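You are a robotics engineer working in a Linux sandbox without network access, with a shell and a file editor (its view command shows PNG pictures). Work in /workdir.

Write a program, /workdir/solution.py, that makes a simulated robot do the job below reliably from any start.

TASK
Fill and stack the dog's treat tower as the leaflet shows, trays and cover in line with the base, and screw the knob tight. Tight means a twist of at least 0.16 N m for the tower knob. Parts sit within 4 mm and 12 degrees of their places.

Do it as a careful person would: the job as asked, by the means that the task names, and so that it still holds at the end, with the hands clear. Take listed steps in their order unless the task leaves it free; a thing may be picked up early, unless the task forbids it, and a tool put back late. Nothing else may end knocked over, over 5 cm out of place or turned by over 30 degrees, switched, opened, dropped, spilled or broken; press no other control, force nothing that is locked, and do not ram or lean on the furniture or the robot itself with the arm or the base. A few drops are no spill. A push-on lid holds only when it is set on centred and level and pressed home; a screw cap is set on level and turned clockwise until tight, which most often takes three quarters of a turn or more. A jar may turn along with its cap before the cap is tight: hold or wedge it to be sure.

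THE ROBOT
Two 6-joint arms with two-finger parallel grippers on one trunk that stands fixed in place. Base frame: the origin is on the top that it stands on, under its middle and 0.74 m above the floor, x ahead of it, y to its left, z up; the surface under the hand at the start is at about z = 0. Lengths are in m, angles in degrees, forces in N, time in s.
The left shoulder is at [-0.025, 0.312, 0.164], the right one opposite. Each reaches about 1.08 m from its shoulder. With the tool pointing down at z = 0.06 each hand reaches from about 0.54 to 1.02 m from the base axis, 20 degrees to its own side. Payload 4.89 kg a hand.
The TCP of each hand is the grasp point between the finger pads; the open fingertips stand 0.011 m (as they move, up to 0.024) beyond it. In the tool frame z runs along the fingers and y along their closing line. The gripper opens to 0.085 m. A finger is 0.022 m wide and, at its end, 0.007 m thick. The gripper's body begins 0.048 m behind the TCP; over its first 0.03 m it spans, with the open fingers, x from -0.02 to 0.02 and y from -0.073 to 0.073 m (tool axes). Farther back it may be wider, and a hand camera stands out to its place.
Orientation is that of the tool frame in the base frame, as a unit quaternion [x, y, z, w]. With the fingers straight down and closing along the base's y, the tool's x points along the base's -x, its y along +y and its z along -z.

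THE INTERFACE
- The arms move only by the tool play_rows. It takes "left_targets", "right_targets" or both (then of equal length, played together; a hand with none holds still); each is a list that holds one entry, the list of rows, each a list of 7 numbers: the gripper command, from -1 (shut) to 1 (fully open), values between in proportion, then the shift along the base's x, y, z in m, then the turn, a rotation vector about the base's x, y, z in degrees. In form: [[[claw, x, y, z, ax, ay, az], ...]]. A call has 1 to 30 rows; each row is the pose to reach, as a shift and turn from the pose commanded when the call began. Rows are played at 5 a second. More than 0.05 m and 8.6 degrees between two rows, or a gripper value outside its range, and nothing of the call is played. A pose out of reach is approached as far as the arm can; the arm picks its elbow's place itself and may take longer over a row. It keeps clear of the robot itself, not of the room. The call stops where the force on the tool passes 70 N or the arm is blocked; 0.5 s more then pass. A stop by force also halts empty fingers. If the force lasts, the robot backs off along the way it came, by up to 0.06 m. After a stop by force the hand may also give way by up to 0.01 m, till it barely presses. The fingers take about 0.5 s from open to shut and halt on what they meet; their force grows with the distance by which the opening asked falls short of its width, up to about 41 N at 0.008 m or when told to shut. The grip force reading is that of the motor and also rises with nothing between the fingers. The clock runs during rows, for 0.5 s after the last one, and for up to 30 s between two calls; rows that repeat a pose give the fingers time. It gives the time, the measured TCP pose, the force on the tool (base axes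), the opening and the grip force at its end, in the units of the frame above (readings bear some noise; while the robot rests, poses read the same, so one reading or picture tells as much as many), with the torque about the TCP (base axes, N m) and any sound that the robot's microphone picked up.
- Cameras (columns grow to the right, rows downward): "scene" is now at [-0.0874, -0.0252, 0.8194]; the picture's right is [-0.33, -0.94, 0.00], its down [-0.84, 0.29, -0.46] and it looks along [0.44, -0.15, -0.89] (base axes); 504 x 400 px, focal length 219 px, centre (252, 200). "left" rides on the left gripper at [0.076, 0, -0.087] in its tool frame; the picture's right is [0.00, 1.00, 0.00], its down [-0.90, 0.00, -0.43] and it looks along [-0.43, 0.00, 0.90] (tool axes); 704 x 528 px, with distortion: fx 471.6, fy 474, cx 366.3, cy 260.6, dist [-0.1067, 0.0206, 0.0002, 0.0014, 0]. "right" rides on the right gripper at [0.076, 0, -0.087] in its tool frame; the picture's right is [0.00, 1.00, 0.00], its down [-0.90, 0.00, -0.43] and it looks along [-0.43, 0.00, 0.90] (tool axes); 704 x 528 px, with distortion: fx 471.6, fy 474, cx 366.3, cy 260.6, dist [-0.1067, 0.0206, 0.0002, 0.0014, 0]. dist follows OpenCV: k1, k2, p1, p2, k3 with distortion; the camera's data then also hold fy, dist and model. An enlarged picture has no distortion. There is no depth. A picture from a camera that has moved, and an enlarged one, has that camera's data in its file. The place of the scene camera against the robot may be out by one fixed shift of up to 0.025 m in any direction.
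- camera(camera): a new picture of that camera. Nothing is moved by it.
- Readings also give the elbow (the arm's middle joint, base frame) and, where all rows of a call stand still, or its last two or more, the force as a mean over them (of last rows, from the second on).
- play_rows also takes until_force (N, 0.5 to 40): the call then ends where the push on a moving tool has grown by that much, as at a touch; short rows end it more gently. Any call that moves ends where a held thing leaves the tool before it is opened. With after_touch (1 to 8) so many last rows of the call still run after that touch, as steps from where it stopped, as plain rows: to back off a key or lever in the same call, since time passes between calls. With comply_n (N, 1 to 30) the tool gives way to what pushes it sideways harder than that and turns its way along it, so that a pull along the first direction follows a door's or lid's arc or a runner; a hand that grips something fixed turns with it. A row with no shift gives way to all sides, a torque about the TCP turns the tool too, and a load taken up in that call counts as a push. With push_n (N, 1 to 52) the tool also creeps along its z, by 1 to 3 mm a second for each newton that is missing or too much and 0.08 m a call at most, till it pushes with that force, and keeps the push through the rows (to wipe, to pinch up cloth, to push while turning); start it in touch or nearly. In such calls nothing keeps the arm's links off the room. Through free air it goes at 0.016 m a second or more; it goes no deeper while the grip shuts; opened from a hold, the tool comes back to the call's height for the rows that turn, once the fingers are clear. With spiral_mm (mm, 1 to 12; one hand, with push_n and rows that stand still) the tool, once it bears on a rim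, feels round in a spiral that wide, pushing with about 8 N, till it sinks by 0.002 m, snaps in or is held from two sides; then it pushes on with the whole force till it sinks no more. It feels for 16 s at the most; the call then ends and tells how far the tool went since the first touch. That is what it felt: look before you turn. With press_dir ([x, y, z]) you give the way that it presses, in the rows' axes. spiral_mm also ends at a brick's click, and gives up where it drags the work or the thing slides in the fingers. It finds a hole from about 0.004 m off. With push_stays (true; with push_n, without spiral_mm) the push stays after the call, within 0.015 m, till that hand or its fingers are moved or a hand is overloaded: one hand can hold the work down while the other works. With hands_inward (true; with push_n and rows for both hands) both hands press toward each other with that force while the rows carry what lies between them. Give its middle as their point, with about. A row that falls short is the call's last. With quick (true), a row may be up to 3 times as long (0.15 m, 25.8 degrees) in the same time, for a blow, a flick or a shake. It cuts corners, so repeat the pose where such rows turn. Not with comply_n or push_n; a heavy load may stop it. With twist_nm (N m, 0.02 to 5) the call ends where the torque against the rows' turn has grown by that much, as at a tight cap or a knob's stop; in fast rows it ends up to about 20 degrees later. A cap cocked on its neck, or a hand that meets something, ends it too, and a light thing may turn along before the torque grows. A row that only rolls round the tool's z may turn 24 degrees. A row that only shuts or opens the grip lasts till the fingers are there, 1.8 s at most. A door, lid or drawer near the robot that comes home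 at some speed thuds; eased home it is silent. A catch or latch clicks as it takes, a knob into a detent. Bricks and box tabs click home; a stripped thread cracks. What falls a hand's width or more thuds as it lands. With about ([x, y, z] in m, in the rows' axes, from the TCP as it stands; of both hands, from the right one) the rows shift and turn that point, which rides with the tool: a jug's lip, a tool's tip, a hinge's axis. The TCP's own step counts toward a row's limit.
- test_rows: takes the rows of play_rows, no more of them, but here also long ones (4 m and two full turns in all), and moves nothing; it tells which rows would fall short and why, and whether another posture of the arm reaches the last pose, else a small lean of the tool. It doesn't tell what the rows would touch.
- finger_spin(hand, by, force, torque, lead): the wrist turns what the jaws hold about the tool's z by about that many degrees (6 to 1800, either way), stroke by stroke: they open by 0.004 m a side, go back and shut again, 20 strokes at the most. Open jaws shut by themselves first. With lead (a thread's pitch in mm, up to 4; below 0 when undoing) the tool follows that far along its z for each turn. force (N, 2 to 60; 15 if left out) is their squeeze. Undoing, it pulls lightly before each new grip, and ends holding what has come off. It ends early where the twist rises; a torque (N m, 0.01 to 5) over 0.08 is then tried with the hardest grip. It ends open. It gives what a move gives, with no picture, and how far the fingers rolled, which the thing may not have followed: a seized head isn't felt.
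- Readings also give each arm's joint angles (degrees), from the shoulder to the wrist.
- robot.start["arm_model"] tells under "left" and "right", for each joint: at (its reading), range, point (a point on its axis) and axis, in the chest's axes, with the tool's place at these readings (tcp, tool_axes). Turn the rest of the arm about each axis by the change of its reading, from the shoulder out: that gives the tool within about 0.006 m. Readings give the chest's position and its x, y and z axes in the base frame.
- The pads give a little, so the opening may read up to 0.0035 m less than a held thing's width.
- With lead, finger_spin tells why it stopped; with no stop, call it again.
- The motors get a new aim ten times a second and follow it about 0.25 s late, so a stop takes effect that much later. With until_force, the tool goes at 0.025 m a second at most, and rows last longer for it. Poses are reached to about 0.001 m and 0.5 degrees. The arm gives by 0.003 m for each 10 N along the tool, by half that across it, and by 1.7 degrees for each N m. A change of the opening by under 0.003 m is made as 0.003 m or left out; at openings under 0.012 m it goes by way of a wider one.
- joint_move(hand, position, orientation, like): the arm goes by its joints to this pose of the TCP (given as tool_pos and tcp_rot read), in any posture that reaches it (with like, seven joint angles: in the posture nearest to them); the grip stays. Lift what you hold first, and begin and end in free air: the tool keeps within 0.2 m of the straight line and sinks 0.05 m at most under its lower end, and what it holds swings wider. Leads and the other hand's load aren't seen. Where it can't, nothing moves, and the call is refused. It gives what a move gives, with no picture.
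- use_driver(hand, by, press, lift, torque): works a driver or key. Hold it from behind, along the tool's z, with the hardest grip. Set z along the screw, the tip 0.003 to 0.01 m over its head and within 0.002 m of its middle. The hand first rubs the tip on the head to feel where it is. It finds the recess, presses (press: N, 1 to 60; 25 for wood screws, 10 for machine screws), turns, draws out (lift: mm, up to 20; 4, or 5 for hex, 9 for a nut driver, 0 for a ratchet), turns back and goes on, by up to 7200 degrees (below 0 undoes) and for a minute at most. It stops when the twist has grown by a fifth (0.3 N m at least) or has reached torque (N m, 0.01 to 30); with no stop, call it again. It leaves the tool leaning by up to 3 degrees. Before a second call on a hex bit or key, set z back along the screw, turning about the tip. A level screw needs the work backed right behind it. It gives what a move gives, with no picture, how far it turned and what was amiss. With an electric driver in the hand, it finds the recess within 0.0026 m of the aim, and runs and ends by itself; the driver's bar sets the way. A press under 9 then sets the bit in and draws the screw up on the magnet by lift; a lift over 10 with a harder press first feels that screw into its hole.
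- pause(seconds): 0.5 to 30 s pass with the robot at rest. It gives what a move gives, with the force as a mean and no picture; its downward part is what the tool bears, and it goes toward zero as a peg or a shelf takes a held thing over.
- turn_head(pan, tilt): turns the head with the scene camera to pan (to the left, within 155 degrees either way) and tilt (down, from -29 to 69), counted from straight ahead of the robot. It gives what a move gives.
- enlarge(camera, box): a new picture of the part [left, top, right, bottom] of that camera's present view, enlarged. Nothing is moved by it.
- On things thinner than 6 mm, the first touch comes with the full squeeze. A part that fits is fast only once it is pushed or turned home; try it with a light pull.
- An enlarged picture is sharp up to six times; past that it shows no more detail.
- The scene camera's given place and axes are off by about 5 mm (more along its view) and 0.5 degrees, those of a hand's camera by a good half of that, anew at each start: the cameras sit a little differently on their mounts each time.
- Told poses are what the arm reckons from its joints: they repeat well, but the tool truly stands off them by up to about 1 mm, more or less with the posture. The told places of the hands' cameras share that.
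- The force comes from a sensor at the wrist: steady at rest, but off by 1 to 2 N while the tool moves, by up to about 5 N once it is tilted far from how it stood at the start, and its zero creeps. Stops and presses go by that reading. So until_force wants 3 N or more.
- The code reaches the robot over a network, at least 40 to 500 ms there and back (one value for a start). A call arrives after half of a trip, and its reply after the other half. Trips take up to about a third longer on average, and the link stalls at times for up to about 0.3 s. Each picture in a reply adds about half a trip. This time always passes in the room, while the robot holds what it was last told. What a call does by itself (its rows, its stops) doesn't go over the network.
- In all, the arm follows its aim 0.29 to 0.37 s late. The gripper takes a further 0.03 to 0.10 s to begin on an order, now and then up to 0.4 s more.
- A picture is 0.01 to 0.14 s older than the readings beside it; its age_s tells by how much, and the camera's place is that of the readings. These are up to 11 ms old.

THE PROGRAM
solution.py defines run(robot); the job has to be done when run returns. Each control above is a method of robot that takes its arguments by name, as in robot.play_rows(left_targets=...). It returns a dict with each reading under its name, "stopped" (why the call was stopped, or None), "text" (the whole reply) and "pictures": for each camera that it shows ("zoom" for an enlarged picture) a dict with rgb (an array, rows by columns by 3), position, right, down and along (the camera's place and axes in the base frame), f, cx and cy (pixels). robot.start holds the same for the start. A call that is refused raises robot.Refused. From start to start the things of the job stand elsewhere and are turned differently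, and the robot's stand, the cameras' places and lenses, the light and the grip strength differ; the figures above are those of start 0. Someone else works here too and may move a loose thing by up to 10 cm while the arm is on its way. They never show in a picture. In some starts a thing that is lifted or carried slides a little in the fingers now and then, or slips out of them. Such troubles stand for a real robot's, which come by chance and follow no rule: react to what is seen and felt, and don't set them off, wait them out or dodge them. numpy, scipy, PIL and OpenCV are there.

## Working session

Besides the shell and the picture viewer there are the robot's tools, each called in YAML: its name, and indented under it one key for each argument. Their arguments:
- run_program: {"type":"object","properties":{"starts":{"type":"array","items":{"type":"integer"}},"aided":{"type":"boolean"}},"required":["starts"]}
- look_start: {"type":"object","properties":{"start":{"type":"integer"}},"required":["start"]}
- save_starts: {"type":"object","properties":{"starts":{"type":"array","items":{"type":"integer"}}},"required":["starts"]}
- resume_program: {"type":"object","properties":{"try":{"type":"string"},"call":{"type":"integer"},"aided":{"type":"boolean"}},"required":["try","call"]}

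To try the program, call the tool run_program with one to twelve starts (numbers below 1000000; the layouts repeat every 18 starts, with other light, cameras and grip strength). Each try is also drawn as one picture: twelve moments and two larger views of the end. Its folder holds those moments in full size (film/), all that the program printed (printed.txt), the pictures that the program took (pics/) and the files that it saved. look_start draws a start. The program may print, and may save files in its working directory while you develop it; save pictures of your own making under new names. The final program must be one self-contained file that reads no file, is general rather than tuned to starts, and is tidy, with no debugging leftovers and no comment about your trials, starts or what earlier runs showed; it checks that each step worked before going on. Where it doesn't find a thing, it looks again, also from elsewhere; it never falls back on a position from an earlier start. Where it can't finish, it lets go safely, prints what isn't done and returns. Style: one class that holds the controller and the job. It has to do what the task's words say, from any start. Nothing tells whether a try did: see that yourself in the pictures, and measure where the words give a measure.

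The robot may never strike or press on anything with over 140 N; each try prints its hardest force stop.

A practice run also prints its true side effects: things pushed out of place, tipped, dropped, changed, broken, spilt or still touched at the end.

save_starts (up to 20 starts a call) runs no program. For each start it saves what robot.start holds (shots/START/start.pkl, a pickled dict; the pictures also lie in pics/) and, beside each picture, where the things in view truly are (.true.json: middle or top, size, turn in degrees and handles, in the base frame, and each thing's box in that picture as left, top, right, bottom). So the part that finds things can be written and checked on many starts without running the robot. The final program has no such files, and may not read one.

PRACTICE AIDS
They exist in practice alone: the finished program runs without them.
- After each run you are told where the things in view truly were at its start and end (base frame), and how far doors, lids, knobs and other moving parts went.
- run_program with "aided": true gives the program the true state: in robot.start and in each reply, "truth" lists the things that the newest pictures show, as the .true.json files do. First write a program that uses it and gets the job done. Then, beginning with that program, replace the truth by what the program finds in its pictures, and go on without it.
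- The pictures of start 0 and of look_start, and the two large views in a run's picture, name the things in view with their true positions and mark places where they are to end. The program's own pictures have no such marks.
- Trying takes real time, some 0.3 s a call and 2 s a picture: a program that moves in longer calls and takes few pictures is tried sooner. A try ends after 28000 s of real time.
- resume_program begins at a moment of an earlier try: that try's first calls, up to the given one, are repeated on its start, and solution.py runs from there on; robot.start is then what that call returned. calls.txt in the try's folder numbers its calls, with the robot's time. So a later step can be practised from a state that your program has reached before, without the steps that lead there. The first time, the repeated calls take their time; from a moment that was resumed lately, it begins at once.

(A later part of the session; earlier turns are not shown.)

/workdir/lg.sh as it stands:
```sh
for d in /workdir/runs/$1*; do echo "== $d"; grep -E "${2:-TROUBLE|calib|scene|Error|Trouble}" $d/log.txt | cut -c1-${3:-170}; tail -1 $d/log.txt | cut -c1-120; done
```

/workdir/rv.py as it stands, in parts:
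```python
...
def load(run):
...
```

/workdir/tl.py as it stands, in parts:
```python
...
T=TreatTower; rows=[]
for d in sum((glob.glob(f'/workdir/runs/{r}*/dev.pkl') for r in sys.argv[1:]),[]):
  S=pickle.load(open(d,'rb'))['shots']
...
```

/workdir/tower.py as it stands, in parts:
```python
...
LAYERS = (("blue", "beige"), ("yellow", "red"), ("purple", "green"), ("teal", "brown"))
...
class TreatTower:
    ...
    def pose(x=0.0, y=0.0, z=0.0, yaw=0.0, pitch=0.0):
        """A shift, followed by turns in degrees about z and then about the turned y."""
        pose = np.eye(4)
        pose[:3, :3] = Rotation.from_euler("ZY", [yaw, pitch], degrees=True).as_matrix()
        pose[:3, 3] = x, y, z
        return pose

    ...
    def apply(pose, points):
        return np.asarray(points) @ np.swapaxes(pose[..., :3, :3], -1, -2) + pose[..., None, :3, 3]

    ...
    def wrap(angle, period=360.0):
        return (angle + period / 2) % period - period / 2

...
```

View /workdir/pics/a.png

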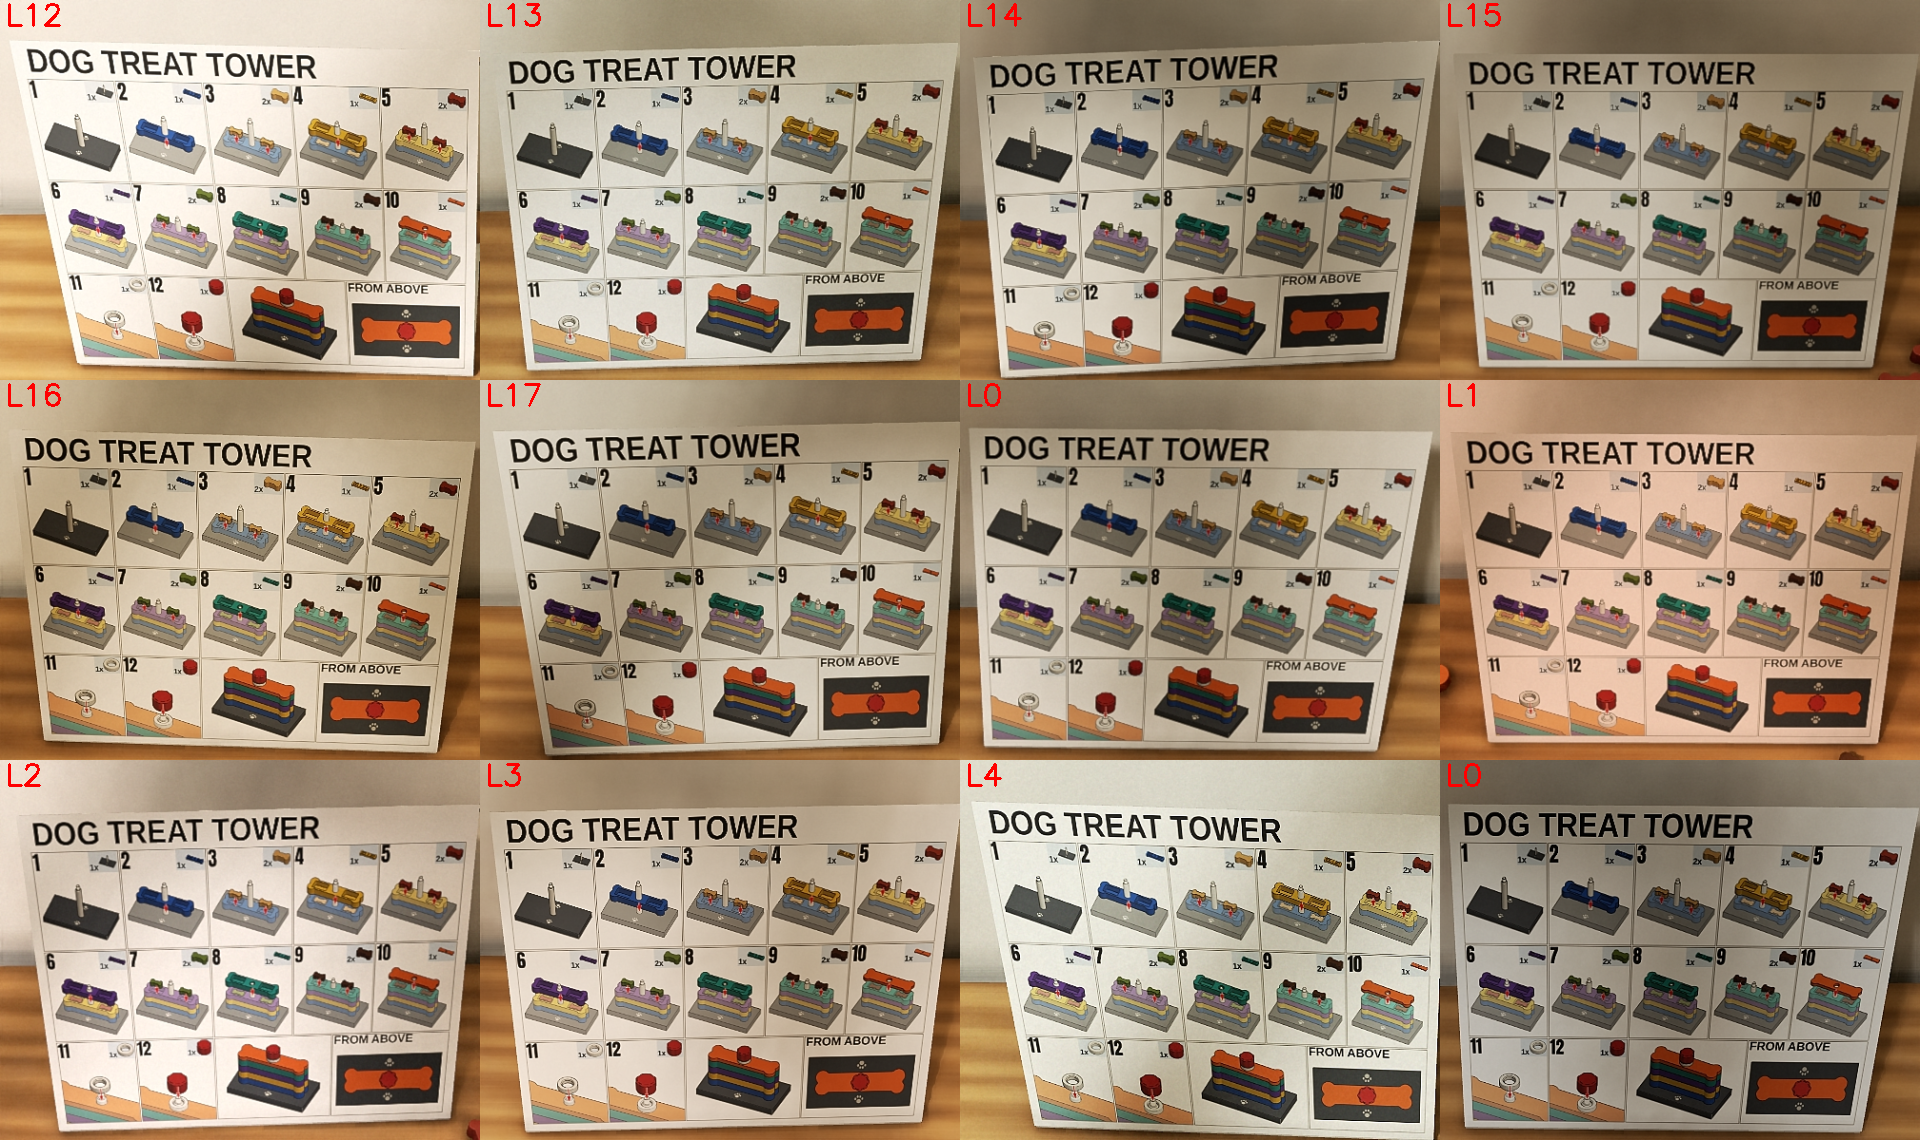

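```bash
cd /workdir && for s in 1028 1029 1030 36; do ./lg.sh 035_start$s "TROUBLE|DROP|round|Error" 150 | sed 's/ c[0-9]* / /' | grep -v "(dropped)" | grep -v "False 1 False"; done; grep -E "plan purple" runs/035_start36/log.txt runs/035_start1026/log.txt
```

```text
== /workdir/runs/035_start1028
104 262s TROUBLE no beige treat lies where one was seen 48.00 [465.4 -87.9  51.3]
191 478s DROP tray [275.1  73.5 135.6] rel base [133.5  50.7] h 0.070 [('yellow swing tray', [0.273, 0.071, 0.035], -99.0, 1)]
222 552s round tray 0.86 True 1 False [273.2  71.   24.8] 0.88 | err [0.1 0.1 1.3] 0.1
235 596s TROUBLE the yellow tray didn't lie flat on the table 85.10 [124.4 135.2  90.1]
391 943s DROP tray [451.7  59.3 125.1] rel base [ 123.9 -125.8] h 0.116 [('teal swing tray', [0.454, 0.057, 0.012], -119.0, 0)]
476 1158s DROP treat [ 371.7 -267.1  111.8] rel base [-205.2  -58. ] h 0.116 [('brown bone treat', [0.32, -0.119, 0.105], -89.0, 0), ('brown bone
540 1328s DROP cover [228.5  11.7 177.5] rel base [70.4 95.5] h 0.128 [('orange tower cover', [0.229, 0.011, 0.006], -93.0, 0)]
575 1427s TROUBLE the fingers met something at the orange cover 53.10 [232.2  65.7  38. ]
611 1534s TROUBLE the fingers met something at the orange cover 59.20 [225.2 -44.2  37. ]
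646 1635s TROUBLE the fingers met something at the orange cover 59.20 [231.1  62.4  37.5]
684 1753s TROUBLE the fingers met something at the orange cover 59.20 [232.2  67.4  36.7]
720 1858s TROUBLE the fingers met something at the orange cover 59.20 [231.7  63.9  37.3]
757 1969s TROUBLE the fingers met something at the orange cover 59.20 [226.  -42.6  36.5]
889 2420s placed knob [-0.7  1.4  0.7] 0.69 | err [-0.6 -1.1 -0.3] 0.0
== /workdir/runs/035_start1029
28 67s TROUBLE the base is not where it was seen 85.20 [ 185.5 -123.7  220.3]
178 394s DROP tray [166.3 -28.7 163.5] rel base [ 41.8 139.2] h 0.070 [('yellow swing tray', [0.164, -0.027, 0.012], -41.0, 0)]
260 573s DROP treat [ 126.2 -167.1  174. ] rel base [20.7 -3. ] h 0.070 [('red bone treat', [0.048, -0.153, 0.059], -8.0, 0), ('red bone treat', 
286 625s DROP tray [156.7 -11.7 177.4] rel base [ 33.3 154. ] h 0.093 [('purple swing tray', [0.168, 0.004, 0.012], -176.0, 0)]
370 817s DROP treat [ 161.5 -168.   161.8] rel base [57.5  0.9] h 0.093 [('green bone treat', [0.159, -0.168, 0.091], 174.0, 25), ('green bone tr
402 883s round treat 0.58 True 0 True [ 154.5 -167.7   86.7] 31.70 | err [-0.3 -0.3  2.5] 1.4
406 920s TROUBLE no green treat lies where one was seen 48.40 [ 141.8 -166.8  138. ]
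430 961s DROP tray [ 107.7 -156.5  168.3] rel base [0.5 5.3] h 0.116 [('teal swing tray', [0.106, -0.161, 0.105], -12.0, 0)]
510 1114s DROP cover [258.6  74.  126. ] rel base [116.7 254.7] h 0.128 [('orange tower cover', [0.262, 0.074, 0.006], -41.0, 0)]
629 1516s placed knob [-0.4 -0.2  1.1] 44.32 | err [-0.2 -0.6  0.1] 0.1
== /workdir/runs/035_start1030
113 256s DROP treat [516.1  13.8  22.7] rel base [ -12.6 -180.5] h 0.047 [('beige bone treat', [0.515, 0.016, 0.008], -60.0, 0), ('beige bone tre
113 256s TROUBLE the beige treat didn't come up 0.00 [508.4  27.6  53.3]
147 330s round upright treat 0.69 True 0 False [581.8  83.6  -1.4] 1.97 | err [66.4 67.8  2.6] -32.4
147 330s round upright treat 0.66 True 0 False [580.8  59.4  -1. ] 1.86 | err [65.4 43.5  3. ] -32.1
177 410s TROUBLE the right hand didn't get there (stopped in row 18 (right hand): the held thing left the tool; the commanded pose is now the mea
262 600s DROP treat [433.   -8.4 107.8] rel base [ -46.3 -100. ] h 0.070 [('red bone treat', [0.454, -0.028, 0.008], -64.0, 0), ('red bone treat'
330 768s DROP treat [406.4  15.3 155.7] rel base [-25.2 -71.4] h 0.070 [('red bone treat', [0.333, -0.009, 0.059], -97.0, 0), ('red bone treat', 
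430 1011s DROP treat [ 464.2 -160.4  111.4] rel base [-191.4 -152.5] h 0.093 [('green bone treat', [0.579, -0.124, 0.008], 175.0, 0), ('green bon
535 1246s DROP treat [ 440.1 -207.7  106.7] rel base [-240.2 -136.5] h 0.116 [('brown bone treat', [0.624, -0.183, 0.008], 16.0, 0), ('brown bone
571 1355s TROUBLE no brown treat lies where one was seen 48.10 [ 415.9 -236.7   51.8]
638 1518s DROP treat [257.5  83.9 173.8] rel base [22.6 85.4] h 0.116 [('brown bone treat', [0.255, 0.053, 0.008], 84.0, 0), ('brown bone treat',
791 2002s placed knob [-1.6 -0.8  1.8] -0.71 | err [-1.5 -1.1  0.8] 0.4
== /workdir/runs/035_start36
427 1056s placed knob [0.8 1.2 1.6] 0.03 | err [ 0.5 -0.3  0.6] 0.4
runs/035_start36/log.txt:201 437s c127 plan purple tray ('right', 0.0, -32.0, 0.02, 0.016, 90.0) [155. 120.   0.]
runs/035_start36/log.txt:216 484s c130 plan purple tray ('right', -0.054, 0.0, 0.02, 0.014, 0.0) [ 237.2 -121.7   70. ]
runs/035_start1026/log.txt:484 1111s c478 plan purple tray ('right', 0.0, -32.0, 0.02, 0.016, 90.0) [155.  65.   0.]
runs/035_start1026/log.txt:501 1165s c481 plan purple tray ('right', 0.054, 0.0, 0.02, 0.016, 0.0) [ 237.4 -121.9   70. ]
```

```bash
cd /workdir && cat > chk.py <<'E'
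import pickle,glob,sys,re,numpy as np
sys.path.insert(0,'/workdir')
from tower import *
T=TreatTower
for d in sorted(sum((glob.glob(f'/workdir/runs/{r}*/dev.pkl') for r in sys.argv[1:]),[])):
    S=pickle.load(open(d,'rb'))['shots']; out=[]
    for tc,cc in LAYERS:
        last={}
        for s in S:
            tr=[t for t in s['truth'] or [] if tc+' swing' in t['name']]
            if not tr or tr[0]['centre'][2]<0.03: continue
            tr=tr[0]; P=T.pose(*tr['centre'],tr['yaw'])
            for t in s['truth']:
                if cc+' bone' in t['name']:
                    q=T.apply(np.linalg.inv(P),[t['centre']])[0]
                    if abs(abs(q[0])-.058)<.02 and abs(q[1])<.02 and abs(q[2])<.02:
                        key=np.sign(np.dot(np.array(t['centre'][:2])-tr['centre'][:2],s['base'][:2,0]))
                        last[key]=(np.linalg.norm([abs(q[0])-.058,q[1],q[2]])*1e3,max(abs(T.wrap(t['yaw']-tr['yaw'],180)),min(t['tilt'],180-t['tilt'])))
        out+=list(last.values())
    out=np.array(out); log=open(d.replace('dev.pkl','log.txt')).read()
    tw=[l for l in log.split('\n') if ' twist ' in l]
    print(d.split('/')[-2],'treats',len(out),'max mm %.1f deg %.0f'%tuple(out.max(0)),'twist',[max(map(float,re.findall(r'-?[\d.]+',l.split('twist')[1]))) for l in tw])
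    for l in log.split('\n'):
        if 'TROUBLE' in l or 'Error' in l or 'NO LEAF' in l: print('     ',re.sub(r'stopped in row.*?hand\): ','',re.sub(r'; the commanded.*?one','',l))[:140])
E
python3 chk.py 035 | grep -v "^  "
```

```text
035_start1020 treats 8 max mm 2.1 deg 2 twist [692.0, 38.0]
035_start1021 treats 8 max mm 2.6 deg 2 twist [691.0, 55.0]
035_start1022 treats 8 max mm 2.2 deg 4 twist [755.0, 50.0]
035_start1023 treats 8 max mm 1.4 deg 2 twist []
035_start1024 treats 3 max mm 18.3 deg 50 twist []
035_start1025 treats 8 max mm 1.8 deg 1 twist [644.0, 56.0]
035_start1026 treats 8 max mm 2.8 deg 3 twist [657.0, 62.0]
035_start1027 treats 8 max mm 4.7 deg 6 twist []
035_start1028 treats 8 max mm 2.3 deg 3 twist [646.0, 60.0]
035_start1029 treats 8 max mm 1.9 deg 12 twist [681.0, 38.0]
035_start1030 treats 8 max mm 1.8 deg 7 twist [725.0, 39.0]
035_start36 treats 8 max mm 3.2 deg 8 twist [642.0, 34.0]
```

run_program:
  starts: [102,103,104,105,106,107,114,115,116,118,119,117]
  aided: true

```text
start 102: the program ran to its end; ended at 1076 s after 450 calls; force stops 0; side effects: none; picture: runs/036_start102/film.png
truly, at the start (base frame, m): tower base middle [0.246, 0.156, 0.077], turned -128.0 degrees; blue swing tray middle [0.399, -0.16, 0.012], turned -90.0 degrees; beige bone treat middle [0.599, -0.267, 0.008], turned 98.0 degrees; beige bone treat middle [0.263, -0.022, 0.008], turned 96.0 degrees; yellow swing tray middle [0.201, 0.461, 0.012], turned 103.0 degrees; red bone treat middle [0.495, -0.265, 0.008], turned -57.0 degrees; red bone treat middle [0.35, -0.318, 0.008], turned 7.0 degrees; purple swing tray middle [0.199, -0.211, 0.012], turned 36.0 degrees; green bone treat middle [0.506, -0.013, 0.008], turned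 65.0 degrees; green bone treat middle [0.421, 0.011, 0.008], turned 3.0 degrees; teal swing tray middle [0.335, 0.45, 0.012], turned -104.0 degrees; brown bone treat middle [0.563, -0.113, 0.008], turned 69.0 degrees; brown bone treat middle [0.542, -0.192, 0.008], turned 34.0 degrees; orange tower cover middle [0.494, 0.413, 0.006], turned -91.0 degrees; thick washer middle [0.491, 0.144, 0.005], turned -6.0 degrees; tower knob middle [0.323, -0.067, 0.014], turned 163.0 degrees
truly, at the end (base frame, m): tower base middle [0.246, 0.156, 0.077], turned -128.0 degrees; blue swing tray middle [0.247, 0.156, 0.036], turned -129.0 degrees; yellow swing tray middle [0.247, 0.155, 0.059], turned 51.0 degrees; purple swing tray middle [0.246, 0.155, 0.082], turned 52.0 degrees; teal swing tray middle [0.247, 0.156, 0.105], turned -128.0 degrees; orange tower cover middle [0.247, 0.156, 0.122], turned -128.0 degrees; thick washer middle [0.247, 0.156, 0.133], turned -13.0 degrees; tower knob middle [0.246, 0.156, 0.153], turned 142.0 degrees
The tower is filled and stacked, and its knob is tight.

start 103: the program ran to its end; ended at 982 s after 406 calls; force stops 0; side effects: none; picture: runs/036_start103/film.png
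truly, at the start (base frame, m): tower base middle [0.316, -0.051, 0.077], turned -97.0 degrees; blue swing tray middle [0.36, -0.34, 0.012], turned -93.0 degrees; beige bone treat middle [0.47, -0.214, 0.008], turned 68.0 degrees; beige bone treat middle [0.443, -0.12, 0.008], turned 24.0 degrees; yellow swing tray middle [0.145, 0.197, 0.012], turned -162.0 degrees; red bone treat middle [0.456, -0.047, 0.008], turned -31.0 degrees; red bone treat middle [0.415, -0.49, 0.008], turned -115.0 degrees; purple swing tray middle [0.116, -0.185, 0.012], turned 117.0 degrees; green bone treat middle [0.46, -0.317, 0.008], turned 96.0 degrees; green bone treat middle [0.53, -0.344, 0.008], turned -177.0 degrees; teal swing tray middle [0.326, 0.337, 0.012], turned 94.0 degrees; brown bone treat middle [0.481, -0.43, 0.008], turned -147.0 degrees; brown bone treat middle [0.62, -0.398, 0.008], turned 115.0 degrees; orange tower cover middle [0.455, 0.204, 0.006], turned 76.0 degrees; thick washer middle [0.487, 0.027, 0.005], turned -153.0 degrees; tower knob middle [0.259, -0.249, 0.014], turned 26.0 degrees
truly, at the end (base frame, m): tower base middle [0.315, -0.05, 0.077], turned -97.0 degrees; blue swing tray middle [0.316, -0.049, 0.036], turned -97.0 degrees; yellow swing tray middle [0.316, -0.05, 0.059], turned -98.0 degrees; purple swing tray middle [0.316, -0.049, 0.082], turned 83.0 degrees; teal swing tray middle [0.316, -0.049, 0.105], turned 84.0 degrees; orange tower cover middle [0.316, -0.05, 0.122], turned 83.0 degrees; thick washer middle [0.316, -0.05, 0.133], turned -159.0 degrees; tower knob middle [0.315, -0.05, 0.153], turned 38.0 degrees
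The tower is filled and stacked, and its knob is tight.

start 104: the program ran to its end; ended at 1397 s after 518 calls; force stops 0; side effects: none; picture: runs/036_start104/film.png
truly, at the start (base frame, m): tower base middle [0.267, -0.051, 0.077], turned -1.0 degrees; blue swing tray middle [0.35, -0.311, 0.012], turned -86.0 degrees; beige bone treat middle [0.456, -0.38, 0.008], turned 158.0 degrees; beige bone treat middle [0.32, 0.055, 0.008], turned 10.0 degrees; yellow swing tray middle [0.135, 0.18, 0.012], turned 131.0 degrees; red bone treat middle [0.468, -0.245, 0.008], turned -98.0 degrees; red bone treat middle [0.469, -0.504, 0.008], turned 167.0 degrees; purple swing tray middle [0.139, -0.254, 0.012], turned 125.0 degrees; green bone treat middle [0.28, -0.479, 0.008], turned 96.0 degrees; green bone treat middle [0.492, -0.322, 0.008], turned 86.0 degrees; teal swing tray middle [0.307, 0.243, 0.012], turned -76.0 degrees; brown bone treat middle [0.412, -0.164, 0.008], turned 152.0 degrees; brown bone treat middle [0.476, -0.115, 0.008], turned -99.0 degrees; orange tower cover middle [0.599, 0.25, 0.006], turned -56.0 degrees; thick washer middle [0.489, 0.013, 0.005], turned -65.0 degrees; tower knob middle [0.439, 0.095, 0.014], turned 140.0 degrees
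truly, at the end (base frame, m): tower base middle [0.199, -0.033, 0.077], turned 0.0 degrees; blue swing tray middle [0.199, -0.033, 0.036], turned -180.0 degrees; yellow swing tray middle [0.199, -0.033, 0.059], turned 180.0 degrees; purple swing tray middle [0.199, -0.033, 0.082], turned -180.0 degrees; teal swing tray middle [0.199, -0.033, 0.105], turned 179.0 degrees; orange tower cover middle [0.199, -0.033, 0.122], turned -1.0 degrees; thick washer middle [0.199, -0.033, 0.133], turned -73.0 degrees; tower knob middle [0.199, -0.033, 0.153], turned 134.0 degrees
The tower is filled and stacked, and its knob is tight.

start 105: the program ran to its end; ended at 1098 s after 401 calls; force stops 0; side effects: none; picture: runs/036_start105/film.png
truly, at the start (base frame, m): tower base middle [0.199, 0.011, 0.077], turned 177.0 degrees; blue swing tray middle [0.431, -0.317, 0.012], turned -116.0 degrees; beige bone treat middle [0.416, -0.056, 0.008], turned -82.0 degrees; beige bone treat middle [0.403, 0.025, 0.008], turned -45.0 degrees; yellow swing tray middle [0.167, 0.224, 0.012], turned 151.0 degrees; red bone treat middle [0.588, -0.322, 0.008], turned 151.0 degrees; red bone treat middle [0.535, -0.285, 0.008], turned 90.0 degrees; purple swing tray middle [0.251, -0.326, 0.012], turned -83.0 degrees; green bone treat middle [0.527, -0.468, 0.008], turned -108.0 degrees; green bone treat middle [0.503, 0.128, 0.008], turned -179.0 degrees; teal swing tray middle [0.332, 0.263, 0.012], turned -98.0 degrees; brown bone treat middle [0.13, -0.209, 0.008], turned -171.0 degrees; brown bone treat middle [0.236, -0.16, 0.008], turned -89.0 degrees; orange tower cover middle [0.56, 0.247, 0.006], turned -3.0 degrees; thick washer middle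 [0.51, -0.028, 0.005], turned -4.0 degrees; tower knob middle [0.486, -0.145, 0.014], turned 120.0 degrees
truly, at the end (base frame, m): tower base middle [0.198, 0.01, 0.077], turned 177.0 degrees; blue swing tray middle [0.198, 0.01, 0.036], turned 178.0 degrees; yellow swing tray middle [0.198, 0.011, 0.059], turned 177.0 degrees; red bone treat middle [0.257, 0.008, 0.059], turned 177.0 degrees; red bone treat middle [0.139, 0.015, 0.059], turned -3.0 degrees; purple swing tray middle [0.198, 0.01, 0.082], turned -3.0 degrees; teal swing tray middle [0.198, 0.011, 0.105], turned 177.0 degrees; brown bone treat middle [0.257, 0.007, 0.105], turned 174.0 degrees; brown bone treat middle [0.14, 0.013, 0.105], turned -3.0 degrees; orange tower cover middle [0.198, 0.011, 0.122], turned -3.0 degrees; thick washer middle [0.198, 0.011, 0.133], turned -5.0 degrees; tower knob middle [0.198, 0.01, 0.153], turned -48.0 degrees
The tower is filled and stacked, and its knob is tight.

start 106: the program ran to its end; ended at 1019 s after 445 calls; force stops 0; side effects: none; picture: runs/036_start106/film.png
truly, at the start (base frame, m): tower base middle [0.209, 0.036, 0.077], turned -70.0 degrees; blue swing tray middle [0.261, -0.425, 0.012], turned -97.0 degrees; beige bone treat middle [0.389, 0.005, 0.008], turned 150.0 degrees; beige bone treat middle [0.487, 0.054, 0.008], turned -126.0 degrees; yellow swing tray middle [0.047, 0.262, 0.012], turned -4.0 degrees; red bone treat middle [0.575, -0.394, 0.008], turned -130.0 degrees; red bone treat middle [0.232, -0.192, 0.008], turned -170.0 degrees; purple swing tray middle [0.095, -0.219, 0.012], turned -76.0 degrees; green bone treat middle [0.458, -0.403, 0.008], turned 73.0 degrees; green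 bone treat middle [0.348, -0.061, 0.008], turned 92.0 degrees; teal swing tray middle [0.277, 0.323, 0.012], turned -71.0 degrees; brown bone treat middle [0.363, -0.3, 0.008], turned -142.0 degrees; brown bone treat middle [0.542, -0.26, 0.008], turned -3.0 degrees; orange tower cover middle [0.441, 0.243, 0.006], turned 106.0 degrees; thick washer middle [0.396, 0.092, 0.005], turned -143.0 degrees; tower knob middle [0.421, -0.149, 0.014], turned -58.0 degrees
truly, at the end (base frame, m): tower base middle [0.207, 0.035, 0.077], turned -71.0 degrees; blue swing tray middle [0.208, 0.035, 0.036], turned -71.0 degrees; yellow swing tray middle [0.208, 0.035, 0.059], turned -71.0 degrees; purple swing tray middle [0.208, 0.035, 0.082], turned -73.0 degrees; teal swing tray middle [0.207, 0.035, 0.105], turned -70.0 degrees; orange tower cover middle [0.208, 0.035, 0.122], turned 109.0 degrees; thick washer middle [0.208, 0.035, 0.133], turned -139.0 degrees; tower knob middle [0.207, 0.035, 0.153], turned -71.0 degrees
The tower is filled and stacked, and its knob is tight.

start 107: the program ran to its end; ended at 1254 s after 529 calls; force stops 0; side effects: none; picture: runs/036_start107/film.png
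truly, at the start (base frame, m): tower base middle [0.282, 0.071, 0.077], turned -125.0 degrees; blue swing tray middle [0.354, -0.241, 0.012], turned -93.0 degrees; beige bone treat middle [0.437, -0.161, 0.008], turned 180.0 degrees; beige bone treat middle [0.465, -0.103, 0.008], turned -94.0 degrees; yellow swing tray middle [0.193, 0.292, 0.012], turned 8.0 degrees; red bone treat middle [0.451, 0.018, 0.008], turned 107.0 degrees; red bone treat middle [0.094, -0.212, 0.008], turned -67.0 degrees; purple swing tray middle [0.264, -0.217, 0.012], turned -89.0 degrees; green bone treat middle [0.093, -0.136, 0.008], turned -37.0 degrees; green bone treat middle [0.536, -0.103, 0.008], turned 168.0 degrees; teal swing tray middle [0.378, 0.327, 0.012], turned -92.0 degrees; brown bone treat middle [0.564, -0.224, 0.008], turned -5.0 degrees; brown bone treat middle [0.448, 0.191, 0.008], turned -123.0 degrees; orange tower cover middle [0.559, 0.391, 0.006], turned 18.0 degrees; thick washer middle [0.519, 0.184, 0.005], turned -109.0 degrees; tower knob middle [0.444, 0.115, 0.014], turned -115.0 degrees
truly, at the end (base frame, m): tower base middle [0.281, 0.071, 0.077], turned -124.0 degrees; blue swing tray middle [0.281, 0.071, 0.036], turned 55.0 degrees; yellow swing tray middle [0.282, 0.071, 0.059], turned 55.0 degrees; purple swing tray middle [0.282, 0.071, 0.082], turned -124.0 degrees; teal swing tray middle [0.281, 0.071, 0.105], turned -125.0 degrees; orange tower cover middle [0.281, 0.072, 0.122], turned 56.0 degrees; thick washer middle [0.281, 0.071, 0.133], turned -113.0 degrees; tower knob middle [0.281, 0.071, 0.153], turned -79.0 degrees
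The tower is filled and stacked, and its knob is tight.

start 114: the program ran to its end; ended at 1232 s after 488 calls; force stops 0; side effects: none; picture: runs/036_start114/film.png
truly, at the start (base frame, m): tower base middle [0.209, 0.004, 0.077], turned 11.0 degrees; blue swing tray middle [0.434, -0.263, 0.012], turned -69.0 degrees; beige bone treat middle [0.454, -0.466, 0.008], turned 163.0 degrees; beige bone treat middle [0.12, -0.249, 0.008], turned 96.0 degrees; yellow swing tray middle [0.18, 0.265, 0.012], turned -92.0 degrees; red bone treat middle [0.171, -0.134, 0.008], turned 141.0 degrees; red bone treat middle [0.293, -0.487, 0.008], turned -128.0 degrees; purple swing tray middle [0.294, -0.289, 0.012], turned -99.0 degrees; green bone treat middle [0.644, -0.369, 0.008], turned -3.0 degrees; green bone treat middle [0.175, -0.231, 0.008], turned -85.0 degrees; teal swing tray middle [0.358, 0.22, 0.012], turned -73.0 degrees; brown bone treat middle [0.465, -0.08, 0.008], turned -35.0 degrees; brown bone treat middle [0.271, -0.135, 0.008], turned -89.0 degrees; orange tower cover middle [0.568, 0.198, 0.006], turned 17.0 degrees; thick washer middle [0.387, 0.027, 0.005], turned 103.0 degrees; tower knob middle [0.451, 0.023, 0.014], turned -76.0 degrees
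truly, at the end (base frame, m): tower base middle [0.208, 0.005, 0.077], turned 11.0 degrees; blue swing tray middle [0.209, 0.005, 0.036], turned -169.0 degrees; yellow swing tray middle [0.209, 0.005, 0.059], turned -170.0 degrees; purple swing tray middle [0.208, 0.005, 0.082], turned 12.0 degrees; teal swing tray middle [0.209, 0.005, 0.105], turned 11.0 degrees; orange tower cover middle [0.209, 0.005, 0.122], turned 10.0 degrees; thick washer middle [0.208, 0.005, 0.133], turned 98.0 degrees; tower knob middle [0.208, 0.005, 0.153], turned -79.0 degrees
The tower is filled and stacked, and its knob is tight.

start 115: the program ran to its end; ended at 927 s after 405 calls; force stops 0; side effects: none; picture: runs/036_start115/film.png
truly, at the start (base frame, m): tower base middle [0.333, 0.122, 0.077], turned -92.0 degrees; blue swing tray middle [0.371, -0.152, 0.012], turned -82.0 degrees; beige bone treat middle [0.222, 0.065, 0.008], turned -90.0 degrees; beige bone treat middle [0.161, -0.039, 0.008], turned -121.0 degrees; yellow swing tray middle [0.183, 0.301, 0.012], turned 68.0 degrees; red bone treat middle [0.286, -0.222, 0.008], turned -121.0 degrees; red bone treat middle [0.572, -0.09, 0.008], turned 85.0 degrees; purple swing tray middle [0.486, -0.308, 0.012], turned -3.0 degrees; green bone treat middle [0.459, -0.166, 0.008], turned 21.0 degrees; green bone treat middle [0.468, -0.225, 0.008], turned -140.0 degrees; teal swing tray middle [0.339, 0.38, 0.012], turned -85.0 degrees; brown bone treat middle [0.266, -0.108, 0.008], turned 24.0 degrees; brown bone treat middle [0.492, 0.056, 0.008], turned -36.0 degrees; orange tower cover middle [0.566, 0.47, 0.006], turned -172.0 degrees; thick washer middle [0.465, 0.242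, 0.005], turned -180.0 degrees; tower knob middle [0.522, 0.135, 0.014], turned -68.0 degrees
truly, at the end (base frame, m): tower base middle [0.333, 0.123, 0.077], turned -92.0 degrees; blue swing tray middle [0.333, 0.123, 0.036], turned -92.0 degrees; yellow swing tray middle [0.333, 0.123, 0.059], turned 88.0 degrees; purple swing tray middle [0.333, 0.123, 0.082], turned 88.0 degrees; teal swing tray middle [0.333, 0.123, 0.105], turned -92.0 degrees; orange tower cover middle [0.333, 0.122, 0.122], turned -91.0 degrees; thick washer middle [0.333, 0.123, 0.133], turned 179.0 degrees; tower knob middle [0.333, 0.123, 0.153], turned -46.0 degrees
The tower is filled and stacked, and its knob is tight.

start 116: the program ran to its end; ended at 951 s after 408 calls; force stops 0; side effects: none; picture: runs/036_start116/film.png
truly, at the start (base frame, m): tower base middle [0.312, -0.121, 0.077], turned -85.0 degrees; blue swing tray middle [0.341, -0.432, 0.012], turned -77.0 degrees; beige bone treat middle [0.456, -0.489, 0.008], turned -178.0 degrees; beige bone treat middle [0.49, -0.07, 0.008], turned 94.0 degrees; yellow swing tray middle [0.105, 0.164, 0.012], turned -72.0 degrees; red bone treat middle [0.558, -0.634, 0.008], turned 45.0 degrees; red bone treat middle [0.347, -0.287, 0.008], turned -168.0 degrees; purple swing tray middle [0.184, -0.533, 0.012], turned 74.0 degrees; green bone treat middle [0.606, -0.507, 0.008], turned -180.0 degrees; green bone treat middle [0.464, -0.427, 0.008], turned -175.0 degrees; teal swing tray middle [0.279, 0.13, 0.012], turned -79.0 degrees; brown bone treat middle [0.455, -0.546, 0.008], turned -41.0 degrees; brown bone treat middle [0.208, -0.321, 0.008], turned 109.0 degrees; orange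 tower cover middle [0.453, 0.253, 0.006], turned -145.0 degrees; thick washer middle [0.431, -0.076, 0.005], turned 173.0 degrees; tower knob middle [0.453, -0.142, 0.014], turned -69.0 degrees
truly, at the end (base frame, m): tower base middle [0.312, -0.12, 0.077], turned -85.0 degrees; blue swing tray middle [0.312, -0.12, 0.036], turned -85.0 degrees; yellow swing tray middle [0.312, -0.12, 0.059], turned -85.0 degrees; purple swing tray middle [0.312, -0.12, 0.082], turned 96.0 degrees; teal swing tray middle [0.312, -0.12, 0.105], turned -85.0 degrees; orange tower cover middle [0.312, -0.12, 0.122], turned -85.0 degrees; thick washer middle [0.311, -0.12, 0.133], turned 134.0 degrees; tower knob middle [0.312, -0.12, 0.153], turned -86.0 degrees
The tower is filled and stacked, and its knob is tight.

start 118: the program ran to its end; ended at 1150 s after 490 calls; force stops 0; side effects: none; picture: runs/036_start118/film.png
truly, at the start (base frame, m): tower base middle [0.219, -0.095, 0.077], turned -166.0 degrees; blue swing tray middle [0.438, -0.332, 0.012], turned -98.0 degrees; beige bone treat middle [0.344, -0.593, 0.008], turned 49.0 degrees; beige bone treat middle [0.522, -0.078, 0.008], turned 178.0 degrees; yellow swing tray middle [0.124, 0.172, 0.012], turned -90.0 degrees; red bone treat middle [0.453, -0.154, 0.008], turned -66.0 degrees; red bone treat middle [0.468, -0.538, 0.008], turned -65.0 degrees; purple swing tray middle [0.219, -0.448, 0.012], turned -108.0 degrees; green bone treat middle [0.585, -0.566, 0.008], turned 32.0 degrees; green bone treat middle [0.525, -0.206, 0.008], turned -66.0 degrees; teal swing tray middle [0.292, 0.119, 0.012], turned -83.0 degrees; brown bone treat middle [0.309, -0.253,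 0.008], turned 37.0 degrees; brown bone treat middle [0.525, -0.433, 0.008], turned 178.0 degrees; orange tower cover middle [0.484, 0.217, 0.006], turned -40.0 degrees; thick washer middle [0.438, -0.07, 0.005], turned -179.0 degrees; tower knob middle [0.237, -0.257, 0.014], turned -52.0 degrees
truly, at the end (base frame, m): tower base middle [0.218, -0.095, 0.077], turned -166.0 degrees; blue swing tray middle [0.218, -0.095, 0.036], turned -166.0 degrees; yellow swing tray middle [0.219, -0.094, 0.059], turned -166.0 degrees; purple swing tray middle [0.218, -0.094, 0.082], turned -166.0 degrees; teal swing tray middle [0.218, -0.094, 0.105], turned -166.0 degrees; orange tower cover middle [0.218, -0.095, 0.122], turned 14.0 degrees; thick washer middle [0.218, -0.095, 0.133], turned -179.0 degrees; tower knob middle [0.218, -0.095, 0.153], turned 142.0 degrees
The tower is filled and stacked, and its knob is tight.

start 119: the program ran to its end; ended at 1251 s after 483 calls; force stops 0; side effects: none; picture: runs/036_start119/film.png
truly, at the start (base frame, m): tower base middle [0.185, 0.103, 0.077], turned -180.0 degrees; blue swing tray middle [0.382, -0.204, 0.012], turned -85.0 degrees; beige bone treat middle [0.65, -0.225, 0.008], turned -117.0 degrees; beige bone treat middle [0.441, 0.249, 0.008], turned 70.0 degrees; yellow swing tray middle [0.19, 0.298, 0.012], turned -166.0 degrees; red bone treat middle [0.472, -0.198, 0.008], turned -166.0 degrees; red bone treat middle [0.411, -0.383, 0.008], turned 19.0 degrees; purple swing tray middle [0.268, -0.254, 0.012], turned -89.0 degrees; green bone treat middle [0.115, -0.26, 0.008], turned 159.0 degrees; green bone treat middle [0.491, -0.063, 0.008], turned 83.0 degrees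; teal swing tray middle [0.356, 0.333, 0.012], turned -87.0 degrees; brown bone treat middle [0.663, -0.311, 0.008], turned 120.0 degrees; brown bone treat middle [0.236, -0.051, 0.008], turned -131.0 degrees; orange tower cover middle [0.511, 0.42, 0.006], turned -155.0 degrees; thick washer middle [0.3, -0.007, 0.005], turned 168.0 degrees; tower knob middle [0.419, -0.049, 0.014], turned -139.0 degrees
truly, at the end (base frame, m): tower base middle [0.184, 0.103, 0.077], turned -180.0 degrees; blue swing tray middle [0.184, 0.104, 0.036], turned 180.0 degrees; yellow swing tray middle [0.184, 0.104, 0.059], turned -179.0 degrees; purple swing tray middle [0.184, 0.104, 0.082], turned 0.0 degrees; teal swing tray middle [0.184, 0.104, 0.105], turned 180.0 degrees; orange tower cover middle [0.184, 0.103, 0.122], turned -179.0 degrees; thick washer middle [0.184, 0.103, 0.133], turned 169.0 degrees; tower knob middle [0.184, 0.103, 0.153], turned -134.0 degrees
The tower is filled and stacked, and its knob is tight.

start 117: the program ran to its end; ended at 1098 s after 456 calls; force stops 0; side effects: none; picture: runs/036_start117/film.png
truly, at the start (base frame, m): tower base middle [0.296, 0.036, 0.077], turned -82.0 degrees; blue swing tray middle [0.353, -0.215, 0.012], turned 98.0 degrees; beige bone treat middle [0.447, -0.407, 0.008], turned -153.0 degrees; beige bone treat middle [0.135, -0.123, 0.008], turned 91.0 degrees; yellow swing tray middle [0.12, 0.021, 0.012], turned 88.0 degrees; purple swing tray middle [0.262, -0.239, 0.012], turned -90.0 degrees; green bone treat middle [0.44, -0.342, 0.008], turned 131.0 degrees; green bone treat middle [0.445, 0.182, 0.008], turned 1.0 degrees; teal swing tray middle [0.283, 0.26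, 0.012], turned 4.0 degrees; brown bone treat middle [0.606, -0.17, 0.008], turned -11.0 degrees; brown bone treat middle [0.515, -0.181, 0.008], turned 150.0 degrees; orange tower cover middle [0.439, 0.334, 0.006], turned -87.0 degrees; thick washer middle [0.14, 0.332, 0.005], turned -2.0 degrees; tower knob middle [0.429, -0.029, 0.014], turned -107.0 degrees; leaflet middle [0.637, 0.138, 0.133], turned -100.0 degrees
truly, at the end (base frame, m): tower base middle [0.295, 0.037, 0.077], turned -82.0 degrees; blue swing tray middle [0.295, 0.038, 0.036], turned 98.0 degrees; yellow swing tray middle [0.295, 0.037, 0.059], turned 98.0 degrees; purple swing tray middle [0.295, 0.037, 0.082], turned -82.0 degrees; teal swing tray middle [0.295, 0.037, 0.105], turned -82.0 degrees; orange tower cover middle [0.295, 0.038, 0.122], turned -82.0 degrees; thick washer middle [0.295, 0.037, 0.133], turned -37.0 degrees; tower knob middle [0.295, 0.037, 0.153], turned -141.0 degrees
The tower is filled and stacked, and its knob is tight.
```

```bash
cd /workdir; sed -i 's/re.findall(r.-?\[\\d.\]+.,l.split(.twist.)\[1\])/re.findall(r"-?[\\d.]+",l.split("twist")[1])/' chk.py; python3 chk.py 036; grep -h " twist " runs/036*/log.txt | cut -c1-150;  python3 - <<'E'
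import glob,cv2,numpy as np
ims=[]
for s in (114,115,116,118):
    im=cv2.imread(f'/workdir/runs/036_start{s}/leaflet.png'); im=cv2.resize(im,(420,330),interpolation=cv2.INTER_AREA)
    cv2.putText(im,'L%d'%(s%18),(5,25),0,1,(0,0,255),2); ims.append(im)
cv2.imwrite('/workdir/pics/a.png',np.hstack(ims))
E
```

```text
036_start102 treats 8 max mm 2.4 deg 1 twist [702.0, 37.0]
      273 597s c136 TROUBLE no teal tray lies where one was seen 69.30 [347.5 501.5  57.3]
036_start103 treats 8 max mm 2.6 deg 4 twist [692.0, 39.0]
036_start104 treats 8 max mm 1.4 deg 2 twist [642.0, 36.0]
      30 83s c34 TROUBLE the base is not where it was seen 85.30 [ 316.2 -122.4  190.6]
      295 722s c156 TROUBLE the left hand didn't get there (the held thing left the tool) 0.00 [270.8 157.1 113.2]
      337 826s c186 TROUBLE the left hand didn't get there (the held thing left the tool) 4.00 [ 253.1 -182.6  206. ]
036_start105 treats 8 max mm 1.4 deg 3 twist [861.0, 41.0]
036_start106 treats 8 max mm 2.4 deg 7 twist [647.0, 44.0]
      83 190s c108 TROUBLE the blue tray didn't come up 22.50 [ 269.6 -366.3   71.7]
036_start107 treats 8 max mm 1.8 deg 2 twist [692.0, 59.0]
      88 210s c112 TROUBLE the blue tray didn't come up 0.00 [ 357.9 -182.5   70.5]
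      250 539s c166 TROUBLE the purple tray didn't come up 0.00 [ 263.1 -161.6   72.4]
      292 624s c192 TROUBLE the left hand didn't get there (the held thing left the tool) 0.00 [ 215.1 -180.9  142.3]
036_start114 treats 8 max mm 2.3 deg 3 twist [653.0, 49.0]
      141 341s c119 TROUBLE no yellow tray lies where one was seen 69.10 [177.7 208.5  55. ]
      363 793s c165 TROUBLE the tower is not where it was seen 45.10 [155.9 144.2 201.2]
036_start115 treats 8 max mm 1.5 deg 3 twist [694.0, 44.0]
036_start116 treats 8 max mm 2.9 deg 1 twist [645.0, 39.0]
036_start117 treats 8 max mm 2.1 deg 3 twist [701.0, 49.0]
      353 732s c145 TROUBLE the white washer didn't come up 37.10 [143.1 327.9  44.3]
036_start118 treats 8 max mm 1.6 deg 4 twist [861.0, 50.0]
      227 490s c134 TROUBLE no green treat lies where one was seen 48.00 [ 573.6 -573.6   51.5]
      310 648s c174 TROUBLE the right hand didn't get there (the held thing left the tool) 0.00 [256.7 144.9 102.6]
036_start119 treats 8 max mm 1.4 deg 7 twist [691.0, 40.0]
      281 640s c136 TROUBLE the left hand didn't get there (the held thing left the tool) 0.00 [242.4 -45.5 172.6]
      366 845s c185 TROUBLE the orange cover didn't come up 0.00 [461.9 397.7  67. ]
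427 1042s c179 spin the twist at the wrist rose to the torque asked for 702.00 [245.3 156.7 169.8]
446 1067s c180 twist [19. 20. 24. 26. 22. 29. 28. 31. 27. 37. 32. 29. 21.]
386 948s c153 spin the twist at the wrist rose to the torque asked for 692.00 [315.  -49.4 168.7]
402 971s c153 twist [15. 17. 21. 24. 26. 27. 29. 28. 28. 39.]
495 1350s c245 spin the twist at the wrist rose to the torque asked for 642.00 [199.2 -32.4 170.6]
514 1385s c246 twist [15. 18. 18. 21. 23. 26. 29. 29. 30. 29. 30. 33. 36.]
381 1060s c146 spin the twist at the wrist rose to the torque asked for 861.00 [197.9  10.3 168.1]
397 1087s c147 twist [14. 18. 19. 22. 24. 27. 26. 28. 27. 41.]
424 986s c187 spin the twist at the wrist rose to the torque asked for 647.00 [209.3  34.4 168.8]
441 1009s c187 twist [17. 16. 22. 20. 24. 24. 31. 30. 27. 28. 44.]
509 1222s c251 spin the twist at the wrist rose to the torque asked for 692.00 [281.5  72.  170.3]
525 1245s c251 twist [15. 15. 13. 23. 26. 28. 21. 19. 33. 59.]
468 1196s c218 spin the twist at the wrist rose to the torque asked for 653.00 [208.6   4.7 170.1]
484 1222s c218 twist [16. 17. 22. 23. 23. 27. 29. 23. 29. 49.]
386 899s c151 spin the twist at the wrist rose to the torque asked for 694.00 [332.4 122.8 171.1]
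401 918s c151 twist [17. 15. 20. 21. 23. 13. 27. 28. 44.]
388 917s c148 spin the twist at the wrist rose to the torque asked for 645.00 [ 312.3 -119.7  168.6]
404 940s c148 twist [11. 17. 18. 22. 23. 25. 27. 24. 27. 39.]
436 1067s c179 spin the twist at the wrist rose to the torque asked for 701.00 [295.5  37.5 169.8]
452 1088s c179 twist [18. 21. 24. 19. 24. 31. 33. 32. 33. 49.]
470 1119s c221 spin the twist at the wrist rose to the torque asked for 861.00 [217.7 -94.7 168.9]
486 1140s c221 twist [13. 22. 21. 24. 24. 29. 22. 28. 27. 50.]
463 1218s c238 spin the twist at the wrist rose to the torque asked for 691.00 [183.6 103.5 169.9]
479 1242s c239 twist [16. 16. 20. 24. 26. 27. 28. 30. 28. 40.]
```

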